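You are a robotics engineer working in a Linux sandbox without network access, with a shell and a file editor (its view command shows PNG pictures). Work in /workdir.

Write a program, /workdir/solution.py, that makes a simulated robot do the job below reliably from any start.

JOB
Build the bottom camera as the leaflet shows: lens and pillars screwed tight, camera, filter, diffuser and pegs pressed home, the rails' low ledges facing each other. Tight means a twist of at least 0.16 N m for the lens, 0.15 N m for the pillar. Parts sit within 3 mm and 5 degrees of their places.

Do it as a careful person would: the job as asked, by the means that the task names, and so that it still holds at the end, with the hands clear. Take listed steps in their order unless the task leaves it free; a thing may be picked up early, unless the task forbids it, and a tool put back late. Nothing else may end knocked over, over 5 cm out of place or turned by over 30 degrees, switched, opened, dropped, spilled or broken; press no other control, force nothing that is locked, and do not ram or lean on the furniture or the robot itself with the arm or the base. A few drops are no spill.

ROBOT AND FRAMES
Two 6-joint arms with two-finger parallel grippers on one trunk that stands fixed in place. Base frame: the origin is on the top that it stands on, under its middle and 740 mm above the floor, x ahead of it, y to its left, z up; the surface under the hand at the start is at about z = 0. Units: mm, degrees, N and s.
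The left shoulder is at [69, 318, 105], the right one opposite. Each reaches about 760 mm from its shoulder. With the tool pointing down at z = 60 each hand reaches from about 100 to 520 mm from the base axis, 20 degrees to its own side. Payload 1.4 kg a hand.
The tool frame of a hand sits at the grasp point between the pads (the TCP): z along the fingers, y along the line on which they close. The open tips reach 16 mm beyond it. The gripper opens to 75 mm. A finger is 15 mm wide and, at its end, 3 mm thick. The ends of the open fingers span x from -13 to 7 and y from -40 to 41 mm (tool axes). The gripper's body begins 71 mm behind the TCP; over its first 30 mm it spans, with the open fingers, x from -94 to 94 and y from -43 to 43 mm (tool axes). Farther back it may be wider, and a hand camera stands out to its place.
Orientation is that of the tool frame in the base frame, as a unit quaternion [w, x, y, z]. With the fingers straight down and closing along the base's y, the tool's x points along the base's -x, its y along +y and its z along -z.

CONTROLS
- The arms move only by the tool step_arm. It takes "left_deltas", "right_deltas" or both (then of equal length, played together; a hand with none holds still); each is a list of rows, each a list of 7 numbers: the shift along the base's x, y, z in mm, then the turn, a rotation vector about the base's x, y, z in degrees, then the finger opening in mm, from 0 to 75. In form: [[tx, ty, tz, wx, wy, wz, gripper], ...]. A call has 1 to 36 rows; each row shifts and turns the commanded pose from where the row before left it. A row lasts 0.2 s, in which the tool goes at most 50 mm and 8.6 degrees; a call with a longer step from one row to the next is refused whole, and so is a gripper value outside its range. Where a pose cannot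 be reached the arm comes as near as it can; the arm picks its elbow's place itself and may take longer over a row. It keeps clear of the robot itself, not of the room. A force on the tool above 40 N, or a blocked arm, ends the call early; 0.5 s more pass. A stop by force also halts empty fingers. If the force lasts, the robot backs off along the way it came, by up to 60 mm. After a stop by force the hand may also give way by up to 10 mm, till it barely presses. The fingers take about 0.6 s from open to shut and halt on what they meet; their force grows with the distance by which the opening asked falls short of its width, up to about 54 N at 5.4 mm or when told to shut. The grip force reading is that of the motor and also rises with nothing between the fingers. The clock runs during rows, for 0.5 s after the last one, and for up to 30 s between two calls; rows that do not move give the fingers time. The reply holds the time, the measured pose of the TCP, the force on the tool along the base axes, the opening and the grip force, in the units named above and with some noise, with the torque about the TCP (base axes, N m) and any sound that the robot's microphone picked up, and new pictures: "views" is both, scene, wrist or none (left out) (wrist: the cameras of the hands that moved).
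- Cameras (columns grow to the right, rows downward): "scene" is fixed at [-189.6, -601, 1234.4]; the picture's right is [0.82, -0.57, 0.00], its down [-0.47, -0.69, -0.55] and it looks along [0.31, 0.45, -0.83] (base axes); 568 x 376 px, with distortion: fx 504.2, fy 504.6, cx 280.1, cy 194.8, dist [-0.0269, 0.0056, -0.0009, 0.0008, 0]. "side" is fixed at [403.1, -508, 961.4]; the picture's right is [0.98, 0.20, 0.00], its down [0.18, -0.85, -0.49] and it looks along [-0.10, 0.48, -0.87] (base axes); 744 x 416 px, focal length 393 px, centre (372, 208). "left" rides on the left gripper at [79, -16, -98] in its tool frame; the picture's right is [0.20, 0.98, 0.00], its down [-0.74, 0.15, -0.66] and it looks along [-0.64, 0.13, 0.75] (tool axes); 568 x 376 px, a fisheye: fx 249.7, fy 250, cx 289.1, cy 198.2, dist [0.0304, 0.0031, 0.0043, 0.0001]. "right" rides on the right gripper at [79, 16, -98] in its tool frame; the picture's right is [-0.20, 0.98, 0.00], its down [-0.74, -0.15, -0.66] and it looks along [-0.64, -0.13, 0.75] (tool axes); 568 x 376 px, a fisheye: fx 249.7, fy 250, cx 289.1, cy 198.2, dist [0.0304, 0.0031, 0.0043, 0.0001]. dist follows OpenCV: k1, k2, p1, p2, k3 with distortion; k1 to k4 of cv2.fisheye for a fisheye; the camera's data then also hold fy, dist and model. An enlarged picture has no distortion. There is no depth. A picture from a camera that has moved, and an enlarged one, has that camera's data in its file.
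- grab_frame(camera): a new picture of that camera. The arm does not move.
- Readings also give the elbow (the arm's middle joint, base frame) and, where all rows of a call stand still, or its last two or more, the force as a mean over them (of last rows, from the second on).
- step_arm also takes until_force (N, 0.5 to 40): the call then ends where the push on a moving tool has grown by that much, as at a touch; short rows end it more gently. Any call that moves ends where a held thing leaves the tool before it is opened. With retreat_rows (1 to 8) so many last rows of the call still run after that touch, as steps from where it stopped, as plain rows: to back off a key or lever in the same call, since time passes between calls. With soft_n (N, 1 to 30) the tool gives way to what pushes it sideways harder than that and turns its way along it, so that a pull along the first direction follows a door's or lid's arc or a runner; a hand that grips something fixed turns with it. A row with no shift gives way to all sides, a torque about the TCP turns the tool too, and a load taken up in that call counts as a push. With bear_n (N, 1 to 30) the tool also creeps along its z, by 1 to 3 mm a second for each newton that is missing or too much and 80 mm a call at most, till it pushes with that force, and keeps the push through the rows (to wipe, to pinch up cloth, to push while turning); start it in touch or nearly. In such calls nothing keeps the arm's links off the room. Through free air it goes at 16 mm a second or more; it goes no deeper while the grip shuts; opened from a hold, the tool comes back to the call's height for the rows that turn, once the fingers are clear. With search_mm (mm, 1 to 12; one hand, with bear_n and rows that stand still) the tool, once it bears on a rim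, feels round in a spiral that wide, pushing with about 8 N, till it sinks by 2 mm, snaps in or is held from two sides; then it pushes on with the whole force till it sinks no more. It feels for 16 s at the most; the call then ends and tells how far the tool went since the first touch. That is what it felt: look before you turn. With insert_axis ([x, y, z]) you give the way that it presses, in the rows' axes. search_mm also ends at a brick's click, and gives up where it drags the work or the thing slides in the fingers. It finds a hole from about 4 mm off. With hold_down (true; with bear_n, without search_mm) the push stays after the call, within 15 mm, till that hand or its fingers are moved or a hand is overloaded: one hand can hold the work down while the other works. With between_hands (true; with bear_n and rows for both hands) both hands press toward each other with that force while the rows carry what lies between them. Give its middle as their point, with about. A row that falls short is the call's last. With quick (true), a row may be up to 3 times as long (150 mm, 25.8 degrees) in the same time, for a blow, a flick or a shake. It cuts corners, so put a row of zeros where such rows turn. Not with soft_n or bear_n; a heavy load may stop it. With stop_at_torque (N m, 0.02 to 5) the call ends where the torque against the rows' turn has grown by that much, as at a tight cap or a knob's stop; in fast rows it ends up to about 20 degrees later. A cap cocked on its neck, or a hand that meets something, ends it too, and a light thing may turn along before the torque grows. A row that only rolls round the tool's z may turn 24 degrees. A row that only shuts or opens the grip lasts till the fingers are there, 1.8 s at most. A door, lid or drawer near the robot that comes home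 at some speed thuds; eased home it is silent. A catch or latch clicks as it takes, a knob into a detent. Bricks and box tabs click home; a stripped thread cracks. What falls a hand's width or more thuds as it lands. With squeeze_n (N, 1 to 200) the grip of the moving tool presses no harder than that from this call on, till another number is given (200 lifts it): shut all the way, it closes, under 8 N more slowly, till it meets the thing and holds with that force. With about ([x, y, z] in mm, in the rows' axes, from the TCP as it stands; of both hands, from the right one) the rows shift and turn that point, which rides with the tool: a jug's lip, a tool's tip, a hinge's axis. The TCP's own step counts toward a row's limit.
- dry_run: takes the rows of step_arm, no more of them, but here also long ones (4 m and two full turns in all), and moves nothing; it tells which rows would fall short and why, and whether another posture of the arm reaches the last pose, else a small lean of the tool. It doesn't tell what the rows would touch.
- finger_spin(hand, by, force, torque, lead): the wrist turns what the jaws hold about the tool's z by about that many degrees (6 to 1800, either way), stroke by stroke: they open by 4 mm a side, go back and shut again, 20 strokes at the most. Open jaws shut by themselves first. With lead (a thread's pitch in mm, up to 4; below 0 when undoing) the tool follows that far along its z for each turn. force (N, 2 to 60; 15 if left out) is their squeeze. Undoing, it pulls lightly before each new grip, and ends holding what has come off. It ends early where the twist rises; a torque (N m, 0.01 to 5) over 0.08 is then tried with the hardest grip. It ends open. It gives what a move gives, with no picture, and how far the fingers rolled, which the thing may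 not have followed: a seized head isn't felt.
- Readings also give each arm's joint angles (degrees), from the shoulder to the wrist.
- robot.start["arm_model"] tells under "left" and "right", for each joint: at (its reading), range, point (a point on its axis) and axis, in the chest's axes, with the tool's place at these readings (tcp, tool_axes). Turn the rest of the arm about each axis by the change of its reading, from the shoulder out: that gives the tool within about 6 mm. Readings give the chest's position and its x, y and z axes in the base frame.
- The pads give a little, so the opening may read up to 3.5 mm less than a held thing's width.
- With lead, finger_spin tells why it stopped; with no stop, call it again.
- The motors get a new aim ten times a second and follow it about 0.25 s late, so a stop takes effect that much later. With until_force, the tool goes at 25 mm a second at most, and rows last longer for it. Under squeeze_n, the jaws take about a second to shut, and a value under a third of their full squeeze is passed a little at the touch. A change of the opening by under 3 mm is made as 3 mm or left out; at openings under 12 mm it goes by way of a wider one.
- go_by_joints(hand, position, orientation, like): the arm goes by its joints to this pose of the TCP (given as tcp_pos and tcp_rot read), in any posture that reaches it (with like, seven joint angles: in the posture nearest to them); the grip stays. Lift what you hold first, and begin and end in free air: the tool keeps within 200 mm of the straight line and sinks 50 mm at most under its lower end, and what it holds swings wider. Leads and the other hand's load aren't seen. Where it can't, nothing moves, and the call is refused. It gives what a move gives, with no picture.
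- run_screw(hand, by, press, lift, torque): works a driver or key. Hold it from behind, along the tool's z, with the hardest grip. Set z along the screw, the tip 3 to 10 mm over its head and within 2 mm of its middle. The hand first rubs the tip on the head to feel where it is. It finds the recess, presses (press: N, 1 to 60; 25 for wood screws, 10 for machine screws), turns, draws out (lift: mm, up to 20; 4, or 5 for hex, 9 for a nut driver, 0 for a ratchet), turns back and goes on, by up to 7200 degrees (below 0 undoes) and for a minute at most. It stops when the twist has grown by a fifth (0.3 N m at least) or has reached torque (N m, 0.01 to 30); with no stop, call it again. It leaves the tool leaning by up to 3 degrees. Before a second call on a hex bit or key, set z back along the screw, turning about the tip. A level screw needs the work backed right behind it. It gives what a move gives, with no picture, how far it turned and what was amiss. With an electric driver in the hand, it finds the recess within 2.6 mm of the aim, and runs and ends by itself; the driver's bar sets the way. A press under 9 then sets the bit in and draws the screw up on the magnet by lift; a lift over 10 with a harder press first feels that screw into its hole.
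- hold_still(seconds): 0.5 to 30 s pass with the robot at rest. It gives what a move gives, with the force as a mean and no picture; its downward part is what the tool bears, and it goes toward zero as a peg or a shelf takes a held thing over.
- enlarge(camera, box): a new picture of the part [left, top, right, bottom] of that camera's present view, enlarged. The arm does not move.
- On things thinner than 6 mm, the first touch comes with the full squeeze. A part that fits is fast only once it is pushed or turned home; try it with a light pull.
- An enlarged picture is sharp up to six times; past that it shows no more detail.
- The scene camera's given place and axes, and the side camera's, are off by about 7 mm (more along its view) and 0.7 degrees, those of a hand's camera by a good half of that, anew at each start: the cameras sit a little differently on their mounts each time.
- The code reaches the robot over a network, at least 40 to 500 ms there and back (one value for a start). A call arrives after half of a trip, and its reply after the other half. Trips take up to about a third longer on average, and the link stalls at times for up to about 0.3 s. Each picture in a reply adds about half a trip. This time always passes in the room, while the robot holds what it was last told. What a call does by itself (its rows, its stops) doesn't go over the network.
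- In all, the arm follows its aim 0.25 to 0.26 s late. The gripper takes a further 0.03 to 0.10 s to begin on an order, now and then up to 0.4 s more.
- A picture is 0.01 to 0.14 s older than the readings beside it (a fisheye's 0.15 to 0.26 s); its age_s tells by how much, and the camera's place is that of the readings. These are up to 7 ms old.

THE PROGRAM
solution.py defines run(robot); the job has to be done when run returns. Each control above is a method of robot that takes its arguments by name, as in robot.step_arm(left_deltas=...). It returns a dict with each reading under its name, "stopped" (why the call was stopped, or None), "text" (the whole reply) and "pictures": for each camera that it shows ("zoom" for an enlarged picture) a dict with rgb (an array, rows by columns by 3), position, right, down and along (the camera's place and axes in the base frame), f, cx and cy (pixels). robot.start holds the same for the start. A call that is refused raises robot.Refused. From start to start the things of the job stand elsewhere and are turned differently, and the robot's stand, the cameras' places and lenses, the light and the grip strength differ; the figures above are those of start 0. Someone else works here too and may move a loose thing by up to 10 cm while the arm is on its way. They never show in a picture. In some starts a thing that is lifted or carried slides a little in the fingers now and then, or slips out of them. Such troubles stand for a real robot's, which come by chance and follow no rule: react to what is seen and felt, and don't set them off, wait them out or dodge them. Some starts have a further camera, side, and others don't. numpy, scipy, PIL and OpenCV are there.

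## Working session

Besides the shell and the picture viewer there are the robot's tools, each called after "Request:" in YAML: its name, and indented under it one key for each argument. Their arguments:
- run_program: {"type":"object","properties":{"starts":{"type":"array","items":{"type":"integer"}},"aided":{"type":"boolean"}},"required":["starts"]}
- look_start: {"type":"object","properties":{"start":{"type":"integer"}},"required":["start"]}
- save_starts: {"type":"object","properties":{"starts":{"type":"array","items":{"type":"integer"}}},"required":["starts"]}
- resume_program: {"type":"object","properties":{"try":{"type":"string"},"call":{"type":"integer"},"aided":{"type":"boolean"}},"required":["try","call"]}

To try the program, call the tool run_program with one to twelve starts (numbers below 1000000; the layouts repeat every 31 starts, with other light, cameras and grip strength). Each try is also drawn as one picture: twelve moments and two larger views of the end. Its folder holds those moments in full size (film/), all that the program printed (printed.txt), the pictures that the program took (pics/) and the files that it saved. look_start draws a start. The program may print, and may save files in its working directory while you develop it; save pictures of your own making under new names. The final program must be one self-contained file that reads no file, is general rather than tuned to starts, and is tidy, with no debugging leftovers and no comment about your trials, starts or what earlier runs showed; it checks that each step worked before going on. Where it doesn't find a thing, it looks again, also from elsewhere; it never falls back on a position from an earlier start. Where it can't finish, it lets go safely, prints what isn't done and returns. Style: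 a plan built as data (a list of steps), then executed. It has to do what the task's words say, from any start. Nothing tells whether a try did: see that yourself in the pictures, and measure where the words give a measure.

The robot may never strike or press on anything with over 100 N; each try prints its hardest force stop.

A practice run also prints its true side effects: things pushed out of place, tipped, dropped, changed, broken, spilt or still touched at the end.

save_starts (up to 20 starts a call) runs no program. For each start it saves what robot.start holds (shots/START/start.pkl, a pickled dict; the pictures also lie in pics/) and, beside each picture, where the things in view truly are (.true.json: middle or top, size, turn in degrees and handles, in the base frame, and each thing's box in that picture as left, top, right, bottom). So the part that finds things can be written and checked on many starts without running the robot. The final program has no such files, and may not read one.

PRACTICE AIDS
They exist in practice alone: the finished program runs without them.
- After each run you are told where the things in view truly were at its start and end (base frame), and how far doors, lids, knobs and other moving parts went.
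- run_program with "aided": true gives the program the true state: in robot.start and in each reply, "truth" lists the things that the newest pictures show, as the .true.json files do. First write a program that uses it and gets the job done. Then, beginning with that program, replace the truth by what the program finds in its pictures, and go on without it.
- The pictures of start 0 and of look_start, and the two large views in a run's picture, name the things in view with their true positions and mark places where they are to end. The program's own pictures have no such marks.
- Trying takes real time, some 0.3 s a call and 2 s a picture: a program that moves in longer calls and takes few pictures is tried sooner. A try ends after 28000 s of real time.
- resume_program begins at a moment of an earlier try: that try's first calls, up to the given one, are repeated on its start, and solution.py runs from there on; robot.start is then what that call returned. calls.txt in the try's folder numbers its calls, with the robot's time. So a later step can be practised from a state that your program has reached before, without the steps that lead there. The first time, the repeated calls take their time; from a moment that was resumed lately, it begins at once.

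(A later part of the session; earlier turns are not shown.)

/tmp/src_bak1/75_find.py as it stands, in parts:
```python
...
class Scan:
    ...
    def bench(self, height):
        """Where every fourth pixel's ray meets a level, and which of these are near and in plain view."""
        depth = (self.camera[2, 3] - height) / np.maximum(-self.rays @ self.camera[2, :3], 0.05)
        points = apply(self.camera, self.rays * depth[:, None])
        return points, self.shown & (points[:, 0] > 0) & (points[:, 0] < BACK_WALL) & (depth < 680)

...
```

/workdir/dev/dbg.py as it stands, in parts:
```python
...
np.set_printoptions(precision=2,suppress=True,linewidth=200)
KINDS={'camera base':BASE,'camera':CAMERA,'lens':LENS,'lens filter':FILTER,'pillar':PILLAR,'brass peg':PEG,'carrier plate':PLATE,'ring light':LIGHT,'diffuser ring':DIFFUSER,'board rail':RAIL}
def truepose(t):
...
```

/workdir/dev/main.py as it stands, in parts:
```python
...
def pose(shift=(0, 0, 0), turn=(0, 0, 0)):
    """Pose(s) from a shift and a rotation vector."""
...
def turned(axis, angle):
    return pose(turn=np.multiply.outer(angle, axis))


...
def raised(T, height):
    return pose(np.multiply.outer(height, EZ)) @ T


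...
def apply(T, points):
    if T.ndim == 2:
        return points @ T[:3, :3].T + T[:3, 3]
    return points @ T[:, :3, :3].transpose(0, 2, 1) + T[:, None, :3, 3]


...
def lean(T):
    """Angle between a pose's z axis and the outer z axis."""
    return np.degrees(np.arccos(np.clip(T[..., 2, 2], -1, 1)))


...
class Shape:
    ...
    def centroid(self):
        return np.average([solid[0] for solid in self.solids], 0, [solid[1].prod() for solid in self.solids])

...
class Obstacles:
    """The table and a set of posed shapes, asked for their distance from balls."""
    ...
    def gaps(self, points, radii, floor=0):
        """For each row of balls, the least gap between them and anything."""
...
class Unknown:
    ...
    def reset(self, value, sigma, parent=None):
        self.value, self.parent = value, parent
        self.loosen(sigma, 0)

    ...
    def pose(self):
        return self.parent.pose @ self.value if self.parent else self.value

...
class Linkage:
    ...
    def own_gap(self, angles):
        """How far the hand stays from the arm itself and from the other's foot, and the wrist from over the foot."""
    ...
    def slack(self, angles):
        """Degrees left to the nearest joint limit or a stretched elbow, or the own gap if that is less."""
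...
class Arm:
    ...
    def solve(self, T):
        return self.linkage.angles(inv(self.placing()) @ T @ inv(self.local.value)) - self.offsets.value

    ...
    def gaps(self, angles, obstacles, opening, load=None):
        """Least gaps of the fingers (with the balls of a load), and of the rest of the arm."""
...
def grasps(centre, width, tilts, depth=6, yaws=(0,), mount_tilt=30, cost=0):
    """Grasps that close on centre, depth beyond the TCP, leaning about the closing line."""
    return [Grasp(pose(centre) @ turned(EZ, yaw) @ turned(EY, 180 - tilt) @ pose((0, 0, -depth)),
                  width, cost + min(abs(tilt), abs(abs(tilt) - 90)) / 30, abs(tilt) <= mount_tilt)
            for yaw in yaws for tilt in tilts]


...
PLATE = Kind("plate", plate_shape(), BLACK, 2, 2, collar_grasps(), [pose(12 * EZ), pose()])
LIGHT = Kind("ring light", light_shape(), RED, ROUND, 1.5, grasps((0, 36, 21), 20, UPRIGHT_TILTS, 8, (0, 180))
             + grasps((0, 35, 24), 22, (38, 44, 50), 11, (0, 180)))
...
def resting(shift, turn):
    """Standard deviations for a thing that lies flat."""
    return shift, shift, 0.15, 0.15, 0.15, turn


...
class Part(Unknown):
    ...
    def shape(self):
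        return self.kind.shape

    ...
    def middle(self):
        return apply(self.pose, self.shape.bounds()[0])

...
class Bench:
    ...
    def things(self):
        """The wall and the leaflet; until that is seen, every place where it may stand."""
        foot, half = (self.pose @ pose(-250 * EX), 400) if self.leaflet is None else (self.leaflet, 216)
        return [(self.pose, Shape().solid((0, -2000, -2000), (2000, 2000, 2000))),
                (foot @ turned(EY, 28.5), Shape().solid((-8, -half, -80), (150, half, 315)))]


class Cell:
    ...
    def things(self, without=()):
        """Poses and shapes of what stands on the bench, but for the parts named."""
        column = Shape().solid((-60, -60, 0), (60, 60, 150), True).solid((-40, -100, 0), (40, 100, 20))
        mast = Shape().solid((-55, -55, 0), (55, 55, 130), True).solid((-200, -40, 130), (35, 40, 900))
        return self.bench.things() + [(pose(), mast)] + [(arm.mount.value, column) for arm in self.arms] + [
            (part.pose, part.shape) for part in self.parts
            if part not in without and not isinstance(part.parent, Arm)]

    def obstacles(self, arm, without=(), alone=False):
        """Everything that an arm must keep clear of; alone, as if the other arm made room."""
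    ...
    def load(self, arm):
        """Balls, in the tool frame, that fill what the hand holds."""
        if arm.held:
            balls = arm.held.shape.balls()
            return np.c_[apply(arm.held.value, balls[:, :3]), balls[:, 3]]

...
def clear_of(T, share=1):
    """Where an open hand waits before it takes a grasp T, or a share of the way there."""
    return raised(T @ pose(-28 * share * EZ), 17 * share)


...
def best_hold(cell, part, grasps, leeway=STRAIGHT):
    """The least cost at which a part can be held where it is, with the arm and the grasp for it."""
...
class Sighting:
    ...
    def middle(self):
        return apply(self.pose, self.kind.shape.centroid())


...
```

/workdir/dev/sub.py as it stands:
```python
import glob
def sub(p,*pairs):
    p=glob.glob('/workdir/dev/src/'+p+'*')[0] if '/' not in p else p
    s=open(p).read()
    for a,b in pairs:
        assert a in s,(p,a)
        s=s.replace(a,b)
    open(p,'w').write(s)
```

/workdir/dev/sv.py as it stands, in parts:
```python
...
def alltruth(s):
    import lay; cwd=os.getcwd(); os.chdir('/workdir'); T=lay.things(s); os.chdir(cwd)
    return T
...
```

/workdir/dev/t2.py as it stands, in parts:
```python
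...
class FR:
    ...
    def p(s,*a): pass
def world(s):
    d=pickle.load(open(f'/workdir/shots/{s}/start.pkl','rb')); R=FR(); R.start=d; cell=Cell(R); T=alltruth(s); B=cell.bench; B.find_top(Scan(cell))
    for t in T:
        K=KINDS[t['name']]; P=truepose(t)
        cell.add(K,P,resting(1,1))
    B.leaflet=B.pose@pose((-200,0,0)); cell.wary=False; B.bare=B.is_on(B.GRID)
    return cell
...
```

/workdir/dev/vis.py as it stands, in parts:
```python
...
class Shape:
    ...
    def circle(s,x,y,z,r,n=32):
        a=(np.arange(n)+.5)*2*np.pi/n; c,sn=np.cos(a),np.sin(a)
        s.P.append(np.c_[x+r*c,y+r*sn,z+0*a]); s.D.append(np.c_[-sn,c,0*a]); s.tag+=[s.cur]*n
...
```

View /workdir/pics/m.png

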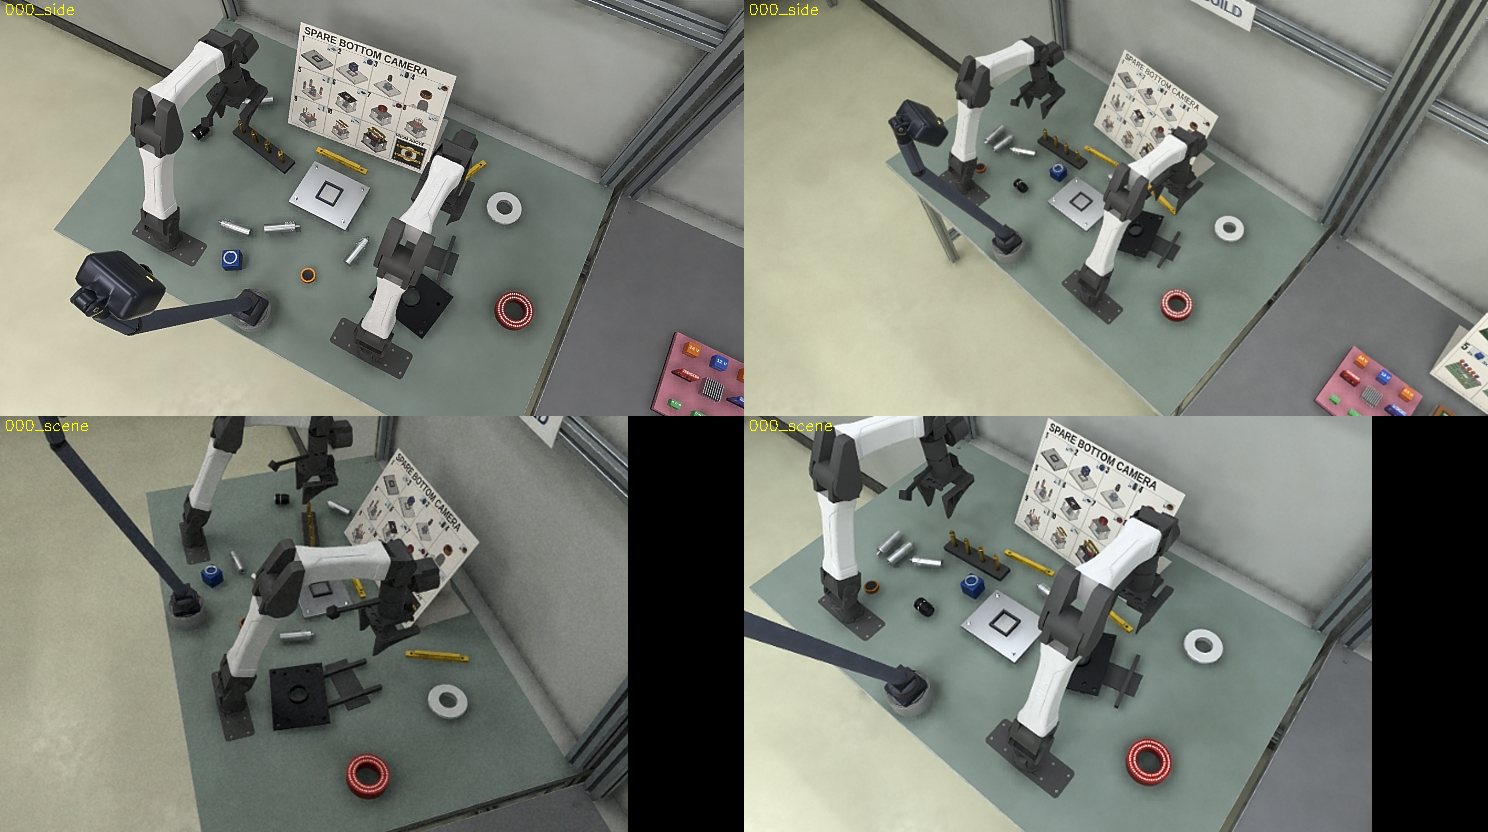

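```bash
cd /workdir/dev; cat > t32.py <<'EOF'
from t2 import *
cell=world(23); feet=[a.linkage.foot for a in cell.arms]; print(feet)
D={}
for s in range(25):
    for t in alltruth(s): D.setdefault(t['name'],[]).append((t['centre'][0],t['centre'][1],s))
names=['camera','lens','lens filter','pillar','carrier plate','ring light','diffuser ring','board rail']
for n,v in D.items():
    v=np.array(v); d=np.min([norm(v[:,:2]-f[:2],axis=1) for f in feet],0); o=np.argsort(d)
    print(n,len(v),'near',[(round(d[i]),v[i].tolist()) for i in o[:3]],'far',[(round(d[i]),v[i].tolist()) for i in o[-2:]],'x',v[:,0].min(),v[:,0].max(),'y',v[:,1].min(),v[:,1].max())
cell.parts=[]; cell.bench.leaflet=pose((3000,0,0)); cell.bench.pose=pose((800,0,0)); cell.bench.bare[:]=True
tiles=[]; k=.42; P=lambda x,y:(int(330-y*k),int(300-x*k))
for n in names:
    K=KINDS[n]; im=np.full((360,660,3),255,np.uint8); p=cell.add(K,pose(),resting(1,1))
    for x in range(-20,680,30):
        for y in range(15,760,30):
            if min(norm(np.array([x,y])-f[:2]) for f in feet)>620: continue
            c=[]
            for yaw in ((0,) if K.symmetry==ROUND and lean(K.rests[0])<45 else RANDOM.uniform(0,360,1)):
                p.reset(pose((x,y,0),(0,0,yaw))@pose(-apply(K.rests[0],K.shape.centroid())*(1,1,0))@K.rests[0],resting(1,1))
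                u=best_hold(cell,p,K.grasps)[0]
                if u>10: u=min(best_hold(cell,p,K.grasps,K.skews)[0],best_hold(cell,p,K.spares)[0])
                c.append(u)
            u=max(c); col=(0,0,255) if u==np.inf else (0,200,255) if u>8 else (170,255,170)
            for sy in (1,-1): cv2.circle(im,P(x,sy*y),5,col,-1)
    for f in feet: cv2.circle(im,P(*f[:2]),20,(0,0,0),2)
    for x,y,s in D[n]: cv2.circle(im,P(x,y),3,(255,0,0),-1)
    cv2.putText(im,n,(5,20),0,.6,(0,0,0)); cell.parts.remove(p); tiles.append(im)
cv2.imwrite('/workdir/pics/m.png',np.vstack([np.hstack(tiles[i:i+2]) for i in range(0,8,2)]))
EOF
time python t32.py
```

```text
[array([ 60., 300.,   0.]), array([  60., -300.,    0.])]
camera base 25 near [(200, [239.0, -211.0, 9.0]), (212, [191.0, 133.0, 1.0]), (215, [258.0, -215.0, 13.0])] far [(394, [371.0, -58.0, 14.0]), (420, [366.0, -12.0, 19.0])] x 190.0 400.0 y -287.0 250.0
carrier plate 25 near [(159, [216.0, -331.0, 19.0]), (167, [224.0, -271.0, 21.0]), (181, [241.0, -299.0, 17.0])] far [(373, [410.0, -170.0, 15.0]), (406, [409.0, -508.0, 11.0])] x 84.0 422.0 y -515.0 -26.0
ring light 25 near [(165, [210.0, -368.0, 0.0]), (171, [87.0, -469.0, 21.0]), (174, [129.0, -460.0, 14.0])] far [(614, [472.0, -755.0, 20.0]), (643, [676.0, -484.0, 11.0])] x 78.0 676.0 y -755.0 -234.0
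board rail 50 near [(108, [145.0, -233.0, 6.0]), (148, [205.0, -270.0, 5.0]), (180, [193.0, 178.0, 0.0])] far [(519, [510.0, -41.0, 17.0]), (524, [584.0, -312.0, 19.0])] x 142.0 584.0 y -471.0 325.0
camera 25 near [(124, [147.0, 212.0, 7.0]), (153, [138.0, 168.0, 24.0]), (167, [203.0, -214.0, 12.0])] far [(431, [374.0, 5.0, 3.0]), (481, [538.0, 357.0, 18.0])] x 86.0 538.0 y -214.0 449.0
lens 25 near [(111, [135.0, -218.0, 20.0]), (145, [6.0, -165.0, 11.0]), (190, [201.0, 172.0, 8.0])] far [(545, [424.0, 706.0, 2.0]), (552, [568.0, 83.0, 4.0])] x 6.0 568.0 y -218.0 706.0
lens filter 24 near [(87, [145.0, 318.0, 23.0]), (135, [195.0, 309.0, 2.0]), (205, [81.0, 96.0, 9.0])] far [(487, [473.0, 558.0, 3.0]), (510, [527.0, 505.0, 1.0])] x 81.0 539.0 y -136.0 607.0
pillar 100 near [(100, [160.0, 310.0, 5.0]), (121, [166.0, 359.0, 17.0]), (123, [172.0, 249.0, 9.0])] far [(568, [566.0, 42.0, 13.0]), (570, [608.0, 142.0, 8.0])] x 46.0 608.0 y -274.0 709.0
diffuser ring 25 near [(354, [393.0, -421.0, 9.0]), (383, [127.0, -677.0, 4.0]), (401, [459.0, -342.0, 3.0])] far [(594, [603.0, -542.0, 6.0]), (656, [714.0, -250.0, 11.0])] x 127.0 714.0 y -687.0 -109.0
brass peg 76 near [(166, [165.0, 172.0, 11.0]), (216, [200.0, 136.0, 11.0]), (265, [235.0, 101.0, 11.0])] far [(485, [452.0, 15.0, 13.0]), (493, [446.0, 607.0, 2.0])] x 165.0 479.0 y -133.0 607.0
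real	2m40.706s
user	2m40.101s
sys	0m0.501s
```

View /workdir/pics/m.png

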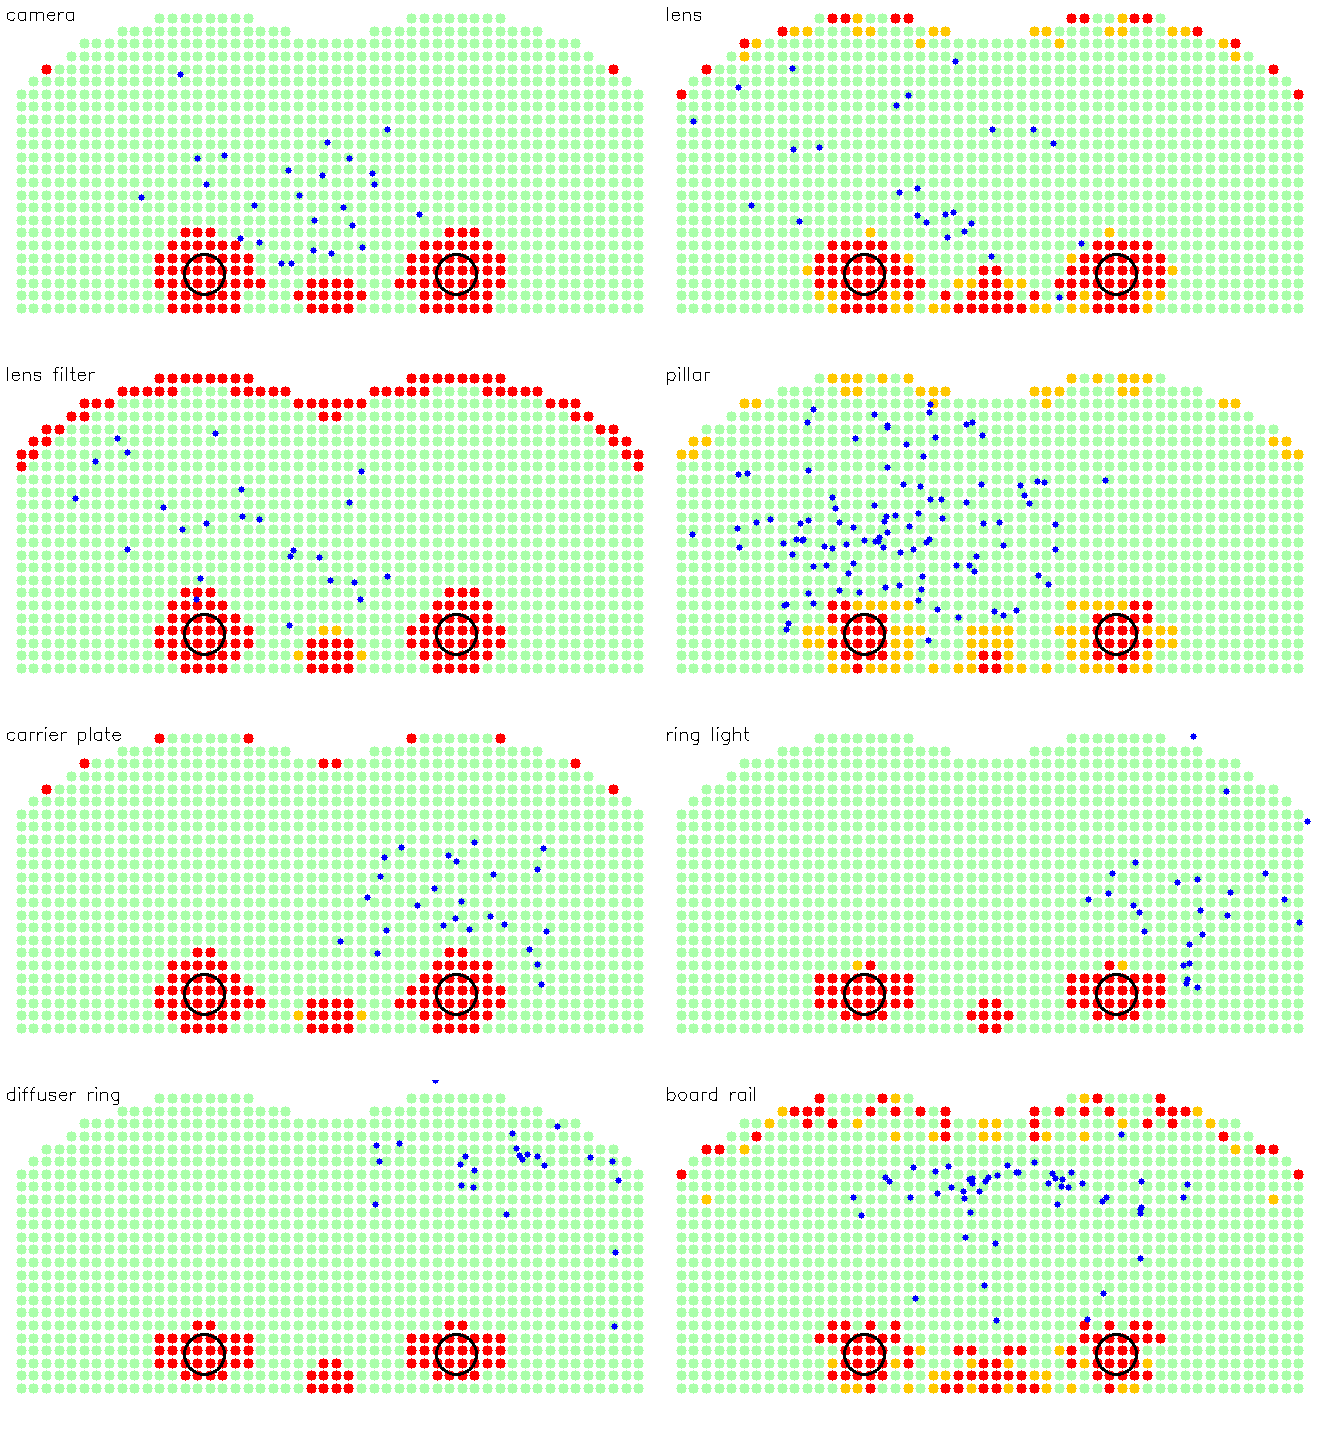

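```bash
cd /workdir/dev; cat > t33.py <<'EOF'
from t2 import *
cell=world(23); p=cell.the(FILTER); K=FILTER
for a in cell.arms: print(a.linkage.low.round(),a.linkage.high.round(),a.linkage.shoulder,a.linkage.lengths,a.linkage.wrist)
turns=turned(EZ,np.arange(0,360,7.5))
for arm in cell.arms:
  ob=cell.obstacles(arm,[p],alone=True); L=arm.linkage
  for z,d in ((7,11),(9,12)):
   for t in (-30,-35,-40,-45,-50,30,38,44,50):
    g=grasps((0,0,z),38,(t,),d)[0]
    tools=p.pose@turns@g.tool; an=arm.solve(np.array([tools,clear_of(tools,.35),clear_of(tools),raised(tools,LIFT)]))
    room=np.nan_to_num(np.minimum(np.minimum(an-L.low,L.high-an).min(-1),-an[...,2]-20),nan=-99)[[0,3]].min(0)
    own=np.minimum(L.own_gap(np.nan_to_num(an[0])),L.own_gap(np.nan_to_num(an[3])))
    i=np.minimum(room,own).argmax()
    if room[i]>-15:
        near,far=arm.gaps(an[:3,i],ob,g.opening); print(arm.side,z,t,'room',room[i].round(1),'own',own[i].round(1),an[0,i].round(),near.round(1),far.round(1))
EOF
python t33.py; grep -h -o "short by[^)]*)[^'|]*" /workdir/runs/03[5-9]*/texts.txt | sort | uniq -c | sort -rn | head -20; cat f2.py | head -40; ls *.py
```

```text
[-173.  -28. -161.  -12.  -88. -118.] [148. 178.  12. 164.  88. 118.] [ 20.  105.1] [264.02 252.2   74.  ] [ -44.02    0.02 -166.3 ]
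[-148.  -28. -161.  -12.  -88. -118.] [173. 178.  12. 164.  88. 118.] [ 20.  105.1] [264.05 252.31  74.02] [ -44.07   -0.01 -166.32]
left 7 -30 room 15.7 own -13.0 [  14.   82. -122.   10.   -1.   -1.] [-7.6  2.7 28.5] [-6.8 -0.7 24.4]
left 7 -35 room 14.0 own -6.7 [  14.   76. -119.    9.   -1.   -1.] [-10.2  -6.   18.6] [-2.6 11.2 25.7]
left 7 -40 room 12.2 own -1.9 [  14.   70. -117.    6.   -1.   -1.] [-16.1 -10.9   8.7] [-12.2   0.8  25.1]
left 7 -45 room 10.3 own 1.9 [  14.   65. -114.    4.   -1.   -1.] [-16.6 -16.3  -1.3] [-19.7  -9.2  12.9]
left 7 -50 room 8.4 own 5.3 [  14.   60. -112.    2.   -1.   -1.] [-24.2 -18.8 -11.3] [-18.7 -17.2   0.7]
left 7 30 room 14.3 own -22.9 [ -16.  158. -147.    8.   24.  -49.] [-34.4 -39.3 -39.3] [-43.5 -45.7 -35.5]
left 7 38 room 6.4 own -16.7 [  68.  161. -148.   -2.  -37.   72.] [-38.7 -40.5 -39.9] [-49.4 -42.4 -44.8]
left 7 44 room -7.4 own -16.5 [ 101.  146. -150.  -13.  -41.  115.] [-40.4 -40.2 -40.1] [-59.1 -46.8 -46. ]
left 9 -30 room 14.9 own -12.5 [  14.   82. -122.   10.   -1.   -1.] [-5.6  5.5 30. ] [-6.3  2.1 27.3]
left 9 -35 room 13.2 own -6.3 [  14.   76. -119.    8.   -1.   -1.] [-9.2 -3.3 21.5] [ 0.1 11.8 28.2]
left 9 -40 room 11.5 own -1.5 [  14.   71. -117.    6.   -1.   -1.] [-16.1 -11.6  11.5] [-9.6  3.5 27.8]
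left 9 -45 room 9.6 own 2.3 [  14.   66. -114.    4.   -1.   -1.] [-17.3 -14.1   1.2] [-18.   -6.8  15.5]
left 9 -50 room 7.7 own 5.5 [  14.   60. -112.    1.   -1.   -1.] [-21.5 -18.   -8.8] [-19.8 -15.6   3.2]
left 9 30 room 14.6 own -22.8 [  36.  161. -147.    8.  -20.   39.] [-30.4 -35.2 -41.1] [-44.9 -46.2 -32.6]
left 9 38 room 5.5 own -18.0 [  69.  161. -148.   -3.  -37.   73.] [-39.3 -39.9 -39.3] [-49.9 -42.7 -42.1]
left 9 44 room -8.4 own -17.8 [ 102.  146. -149.  -14.  -41.  116.] [-39.7 -40.8 -39.4] [-57.1 -46.4 -46.1]
right 7 -30 room -12.3 own 12.4 [ 73.  21. -19.  16.  24. 129.] [-1.4  1.3  6.9] [13.  14.2 25.7]
right 7 -35 room -11.6 own 12.3 [ 72.  26. -31.  27.  28. 130.] [-1.4  1.7  8.3] [12.1  8.4 25.3]
right 7 -40 room -8.0 own 15.7 [ 70.  18. -19.  20.  36. 121.] [-4.5  2.1  9.3] [11.4 14.8 27.3]
right 7 -45 room -4.1 own 15.5 [ 69.  22. -29.  29.  40. 122.] [-14.4  -1.5   3.2] [ 0.6 11.1 19.4]
right 7 -50 room -5.7 own 15.4 [ 68.  23. -36.  38.  45. 124.] [-24.2 -11.9  -1. ] [-10.2   2.   12.8]
right 7 38 room -4.4 own -7.1 [ 80.  27. -24.  35.  11. -14.] [-23.9 -23.9 -22.8] [-19.6 -20.1 -12.8]
right 7 44 room 7.3 own 3.6 [ 77.  30. -33.  41.  24. -27.] [-29.8 -23.2 -18.3] [-16.5 -13.4   1.1]
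right 7 50 room 14.7 own 5.6 [ 75.  32. -39.  48.  33. -33.] [-27.8 -20.4  -5.8] [-13.2 -15.4   6.3]
right 9 -30 room -14.1 own 12.7 [ 73.  21. -18.  16.  24. 129.] [-1.1  1.6  7.3] [13.1 14.4 28.5]
right 9 -35 room -11.6 own 12.6 [ 72.  26. -31.  26.  28. 130.] [-1.1  2.1  8.7] [11.7 11.2 28.1]
right 9 -40 room -8.7 own 16.2 [ 70.  19. -19.  20.  36. 121.] [-1.7  2.  11.9] [13.2 14.4 29.8]
right 9 -45 room -4.0 own 16.0 [ 69.  22. -29.  29.  40. 122.] [-11.7   1.2   4.8] [ 3.3 12.2 21.7]
right 9 -50 room -5.6 own 15.9 [ 68.  23. -36.  37.  45. 124.] [-21.5  -9.3  -0.9] [-7.6  4.7 14.8]
right 9 38 room -4.9 own -4.8 [ 80.  27. -24.  34.  11. -14.] [-23.9 -23.9 -22.6] [-19.5 -19.4 -10. ]
right 9 44 room 7.0 own 3.9 [ 77.  30. -33.  41.  24. -27.] [-29.9 -23.  -16.4] [-16.2 -13.1   3.8]
right 9 50 room 14.5 own 6.0 [ 75.  32. -39.  47.  33. -33.] [-27.4 -17.8  -5.2] [-13.8 -14.5   8.8]
      7 short by 0.0 mm and 4.0 degrees)"] (
      5 short by 5.0 mm and 1.0 degrees)"] (
      4 short by 0.0 mm and 3.0 degrees)"] (
      2 short by 4.0 mm and 1.0 degrees)"] (
      1 short by 36.0 mm and 4.0 degrees)
      1 short by 25.0 mm and 6.0 degrees)
      1 short by 13.0 mm and 3.0 degrees)
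      1 short by 12.0 mm and 1.0 degrees)
from sub import sub
sub('4_arm',
('''        (-85, 48, -59), (-44, 48, -59), (-4, 48, -59), (-5, 36, 10), (-40, 30, -35), (81, 19, -119), (67, 19, -144))])
''','''        (-85, 48, -59), (-44, 48, -59), (-4, 48, -59), (-5, 36, 10), (-40, 30, -35), (81, 19, -119), (67, 19, -144))])
    FOOT_MARGINS = np.tile((25, 25, 25, 16, 22, 39, 39), 2)
'''),
('''        to_feet = [norm((np.abs(hand - self.foot * (1, side, 1)) - (31, 100, 51)).clip(0), axis=-1) - margin
                   for side, margin in ((1, 23), (-1, 38))]
''','''        to_feet = [norm((np.abs(hand - foot) - (31, 100, 51)).clip(0), axis=-1) - self.FOOT_MARGINS
                   for foot in (self.foot, self.foot * (1, -1, 1))]
'''))
build.py
cal2.py
cal3.py
cal4.py
cal5.py
cal6.py
calan.py
dbg.py
e1.py
e2.py
ed.py
ex.py
exp25.py
exp28.py
f1.py
f2.py
f3.py
f4.py
final.py
fing.py
fing2.py
geo.py
kin.py
main.py
mv.py
plot.py
shp.py
snaps.py
sub.py
sv.py
sv2.py
sv3.py
t1.py
t10.py
t11.py
t12.py
t13.py
t14.py
t15.py
t16.py
t17.py
t18.py
t19.py
t2.py
t20.py
t21.py
t22.py
t23.py
t24.py
t25.py
t26.py
t27.py
t28.py
t29.py
t3.py
t30.py
t31.py
t32.py
t33.py
t4.py
t5.py
t6.py
t7.py
t8.py
t9.py
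vis.py
```

```bash
cd /workdir/dev; cat > t34.py <<'EOF'
from t2 import *
cell=world(23); p=cell.the(FILTER); K=FILTER
turns=turned(EZ,np.arange(0,360,7.5))
names=['wall','leaflet','mast','colL','colR']+[q.kind.name+str(q.middle.round()[:2]) for q in cell.parts if q is not p]
for arm in cell.arms:
  obs=[Obstacles([t],cell.bench) for t in cell.things([p])]; L=arm.linkage
  for z,d in ((9,12),):
   for t in (-38,-42,-46,38,44,48,52):
    g=grasps((0,0,z),38,(t,),d)[0]
    tools=p.pose@turns@g.tool; an=arm.solve(np.array([tools,clear_of(tools,.35),clear_of(tools),raised(tools,LIFT)]))
    sl=L.slack(an[[0,3]]).min(0)
    for i in np.flatnonzero(sl>-1.5):
        G=np.array([np.min(arm.gaps(an[:3,i],ob,g.opening),1) for ob in obs]); fl=G[0]
        print(arm.side,t,'sl',sl[i].round(1),an[0,i].round(),'floor',fl.round(1),[(n,x.round().tolist()) for n,x in zip(names,G) if (x<fl-.1).any() and x.min()<6])
EOF
python t34.py; python - <<'EOF'
import json,glob
for t in json.load(open('/workdir/shots/23/pics/000_side.true.json'))['things']:
    if t['name'] in('pillar','lens filter','lens'): print(t)
EOF
cd ..; python - <<'EOF'
import cv2
a=cv2.imread('shots/23/pics/000_scene.png')[90:240,30:230]; b=cv2.imread('shots/23/pics/000_side.png')[100:230,150:320]
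cv2.imwrite('pics/m.png',cv2.hconcat([cv2.resize(a,(800,600),interpolation=cv2.INTER_CUBIC),cv2.resize(b,(785,600),interpolation=cv2.INTER_CUBIC)]))
EOF
```

```text
left -42 sl -0.4 [   9.   69. -116.    5.    1.    1.] floor [-5.7  9.8] [('pillar[271. 394.]', [-9.0, 2.0]), ('pillar[292. 263.]', [-9.0, -6.0]), ('pillar[274. 341.]', [-6.0, -14.0])]
left -42 sl 0.1 [  14.   69. -116.    5.   -1.   -1.] floor [-5.7  9.8] [('pillar[271. 394.]', [-17.0, -11.0]), ('pillar[292. 263.]', [-6.0, -1.0]), ('pillar[274. 341.]', [-6.0, -13.0])]
left -46 sl 0.3 [   4.   65. -114.    3.    3.    3.] floor [-13.7   1.1] [('pillar[292. 263.]', [-14.0, -17.0]), ('pillar[274. 341.]', [-14.0, -21.0])]
left -46 sl 2.5 [   9.   64. -114.    3.    1.    1.] floor [-13.7   1.1] [('pillar[271. 394.]', [-14.0, -1.0]), ('pillar[292. 263.]', [-14.0, -14.0]), ('pillar[274. 341.]', [-14.0, -21.0])]
left -46 sl 2.9 [  14.   64. -114.    3.   -1.   -1.] floor [-13.7   1.1] [('pillar[271. 394.]', [-17.0, -16.0]), ('pillar[292. 263.]', [-14.0, -4.0]), ('pillar[274. 341.]', [-14.0, -19.0])]
left -46 sl 0.8 [  19.   65. -114.    3.   -3.   -3.] floor [-13.7   1.1] [('pillar[271. 394.]', [-14.0, -23.0]), ('pillar[274. 341.]', [-14.0, -23.0])]
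left -46 sl -1.3 [  24.   65. -114.    4.   -5.   -4.] floor [-13.7   1.1] [('pillar[271. 394.]', [-14.0, -18.0]), ('pillar[274. 341.]', [-18.0, -15.0])]
right 44 sl 3.9 [ 77.  30. -33.  41.  24. -27.] floor [ 3.2 15.3] [('colL', [-30.0, -16.0]), ('lens[184. 152.]', [3.0, -14.0])]
right 48 sl 4.0 [ 77.  34. -43.  51.  26. -26.] floor [3.1 5.1] [('colL', [-30.0, -12.0]), ('lens[184. 152.]', [3.0, -17.0])]
right 48 sl 5.9 [ 76.  30. -34.  43.  31. -33.] floor [3.1 5.1] [('colL', [-29.0, -8.0]), ('lens[184. 152.]', [3.0, -13.0])]
right 52 sl 4.2 [ 76.  37. -51.  59.  28. -25.] floor [ 2.9 -5.1] [('colL', [-28.0, -7.0]), ('lens[184. 152.]', [3.0, -23.0])]
right 52 sl 6.1 [ 75.  33. -43.  52.  34. -32.] floor [ 2.9 -5.1] [('colL', [-25.0, -5.0]), ('lens[184. 152.]', [3.0, -16.0])]
right 52 sl 6.0 [ 74.  28. -31.  41.  39. -40.] floor [ 2.9 -5.1] [('colL', [-21.0, -5.0])]
{'name': 'lens', 'centre': [184.0, 152.0, 17.0], 'size': [34.0, 34.0, 48.0], 'yaw': -94.0, 'tilt': 90, 'foot_top_z': [0.0, 34.0], 'box': [269, 178, 285, 194]}
{'name': 'lens filter', 'centre': [145.0, 318.0, 6.0], 'size': [38.0, 38.0, 12.0], 'yaw': -60.0, 'tilt': 0, 'foot_top_z': [0.0, 12.0], 'box': [231, 163, 242, 174]}
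{'name': 'pillar', 'centre': [271.0, 394.0, 13.0], 'size': [26.0, 26.0, 93.0], 'yaw': -172.0, 'tilt': 90, 'foot_top_z': [0.0, 26.0], 'box': [240, 124, 261, 144]}
{'name': 'pillar', 'centre': [415.0, -72.0, 13.0], 'size': [26.0, 26.0, 93.0], 'yaw': 85.0, 'tilt': 90, 'foot_top_z': [0.0, 26.0], 'box': [363, 174, 385, 190]}
{'name': 'pillar', 'centre': [292.0, 263.0, 13.0], 'size': [26.0, 26.0, 93.0], 'yaw': 120.0, 'tilt': 90, 'foot_top_z': [0.0, 26.0], 'box': [266, 146, 293, 157]}
{'name': 'pillar', 'centre': [274.0, 341.0, 13.0], 'size': [26.0, 26.0, 93.0], 'yaw': 0.0, 'tilt': 90, 'foot_top_z': [0.0, 26.0], 'box': [248, 134, 270, 153]}
```

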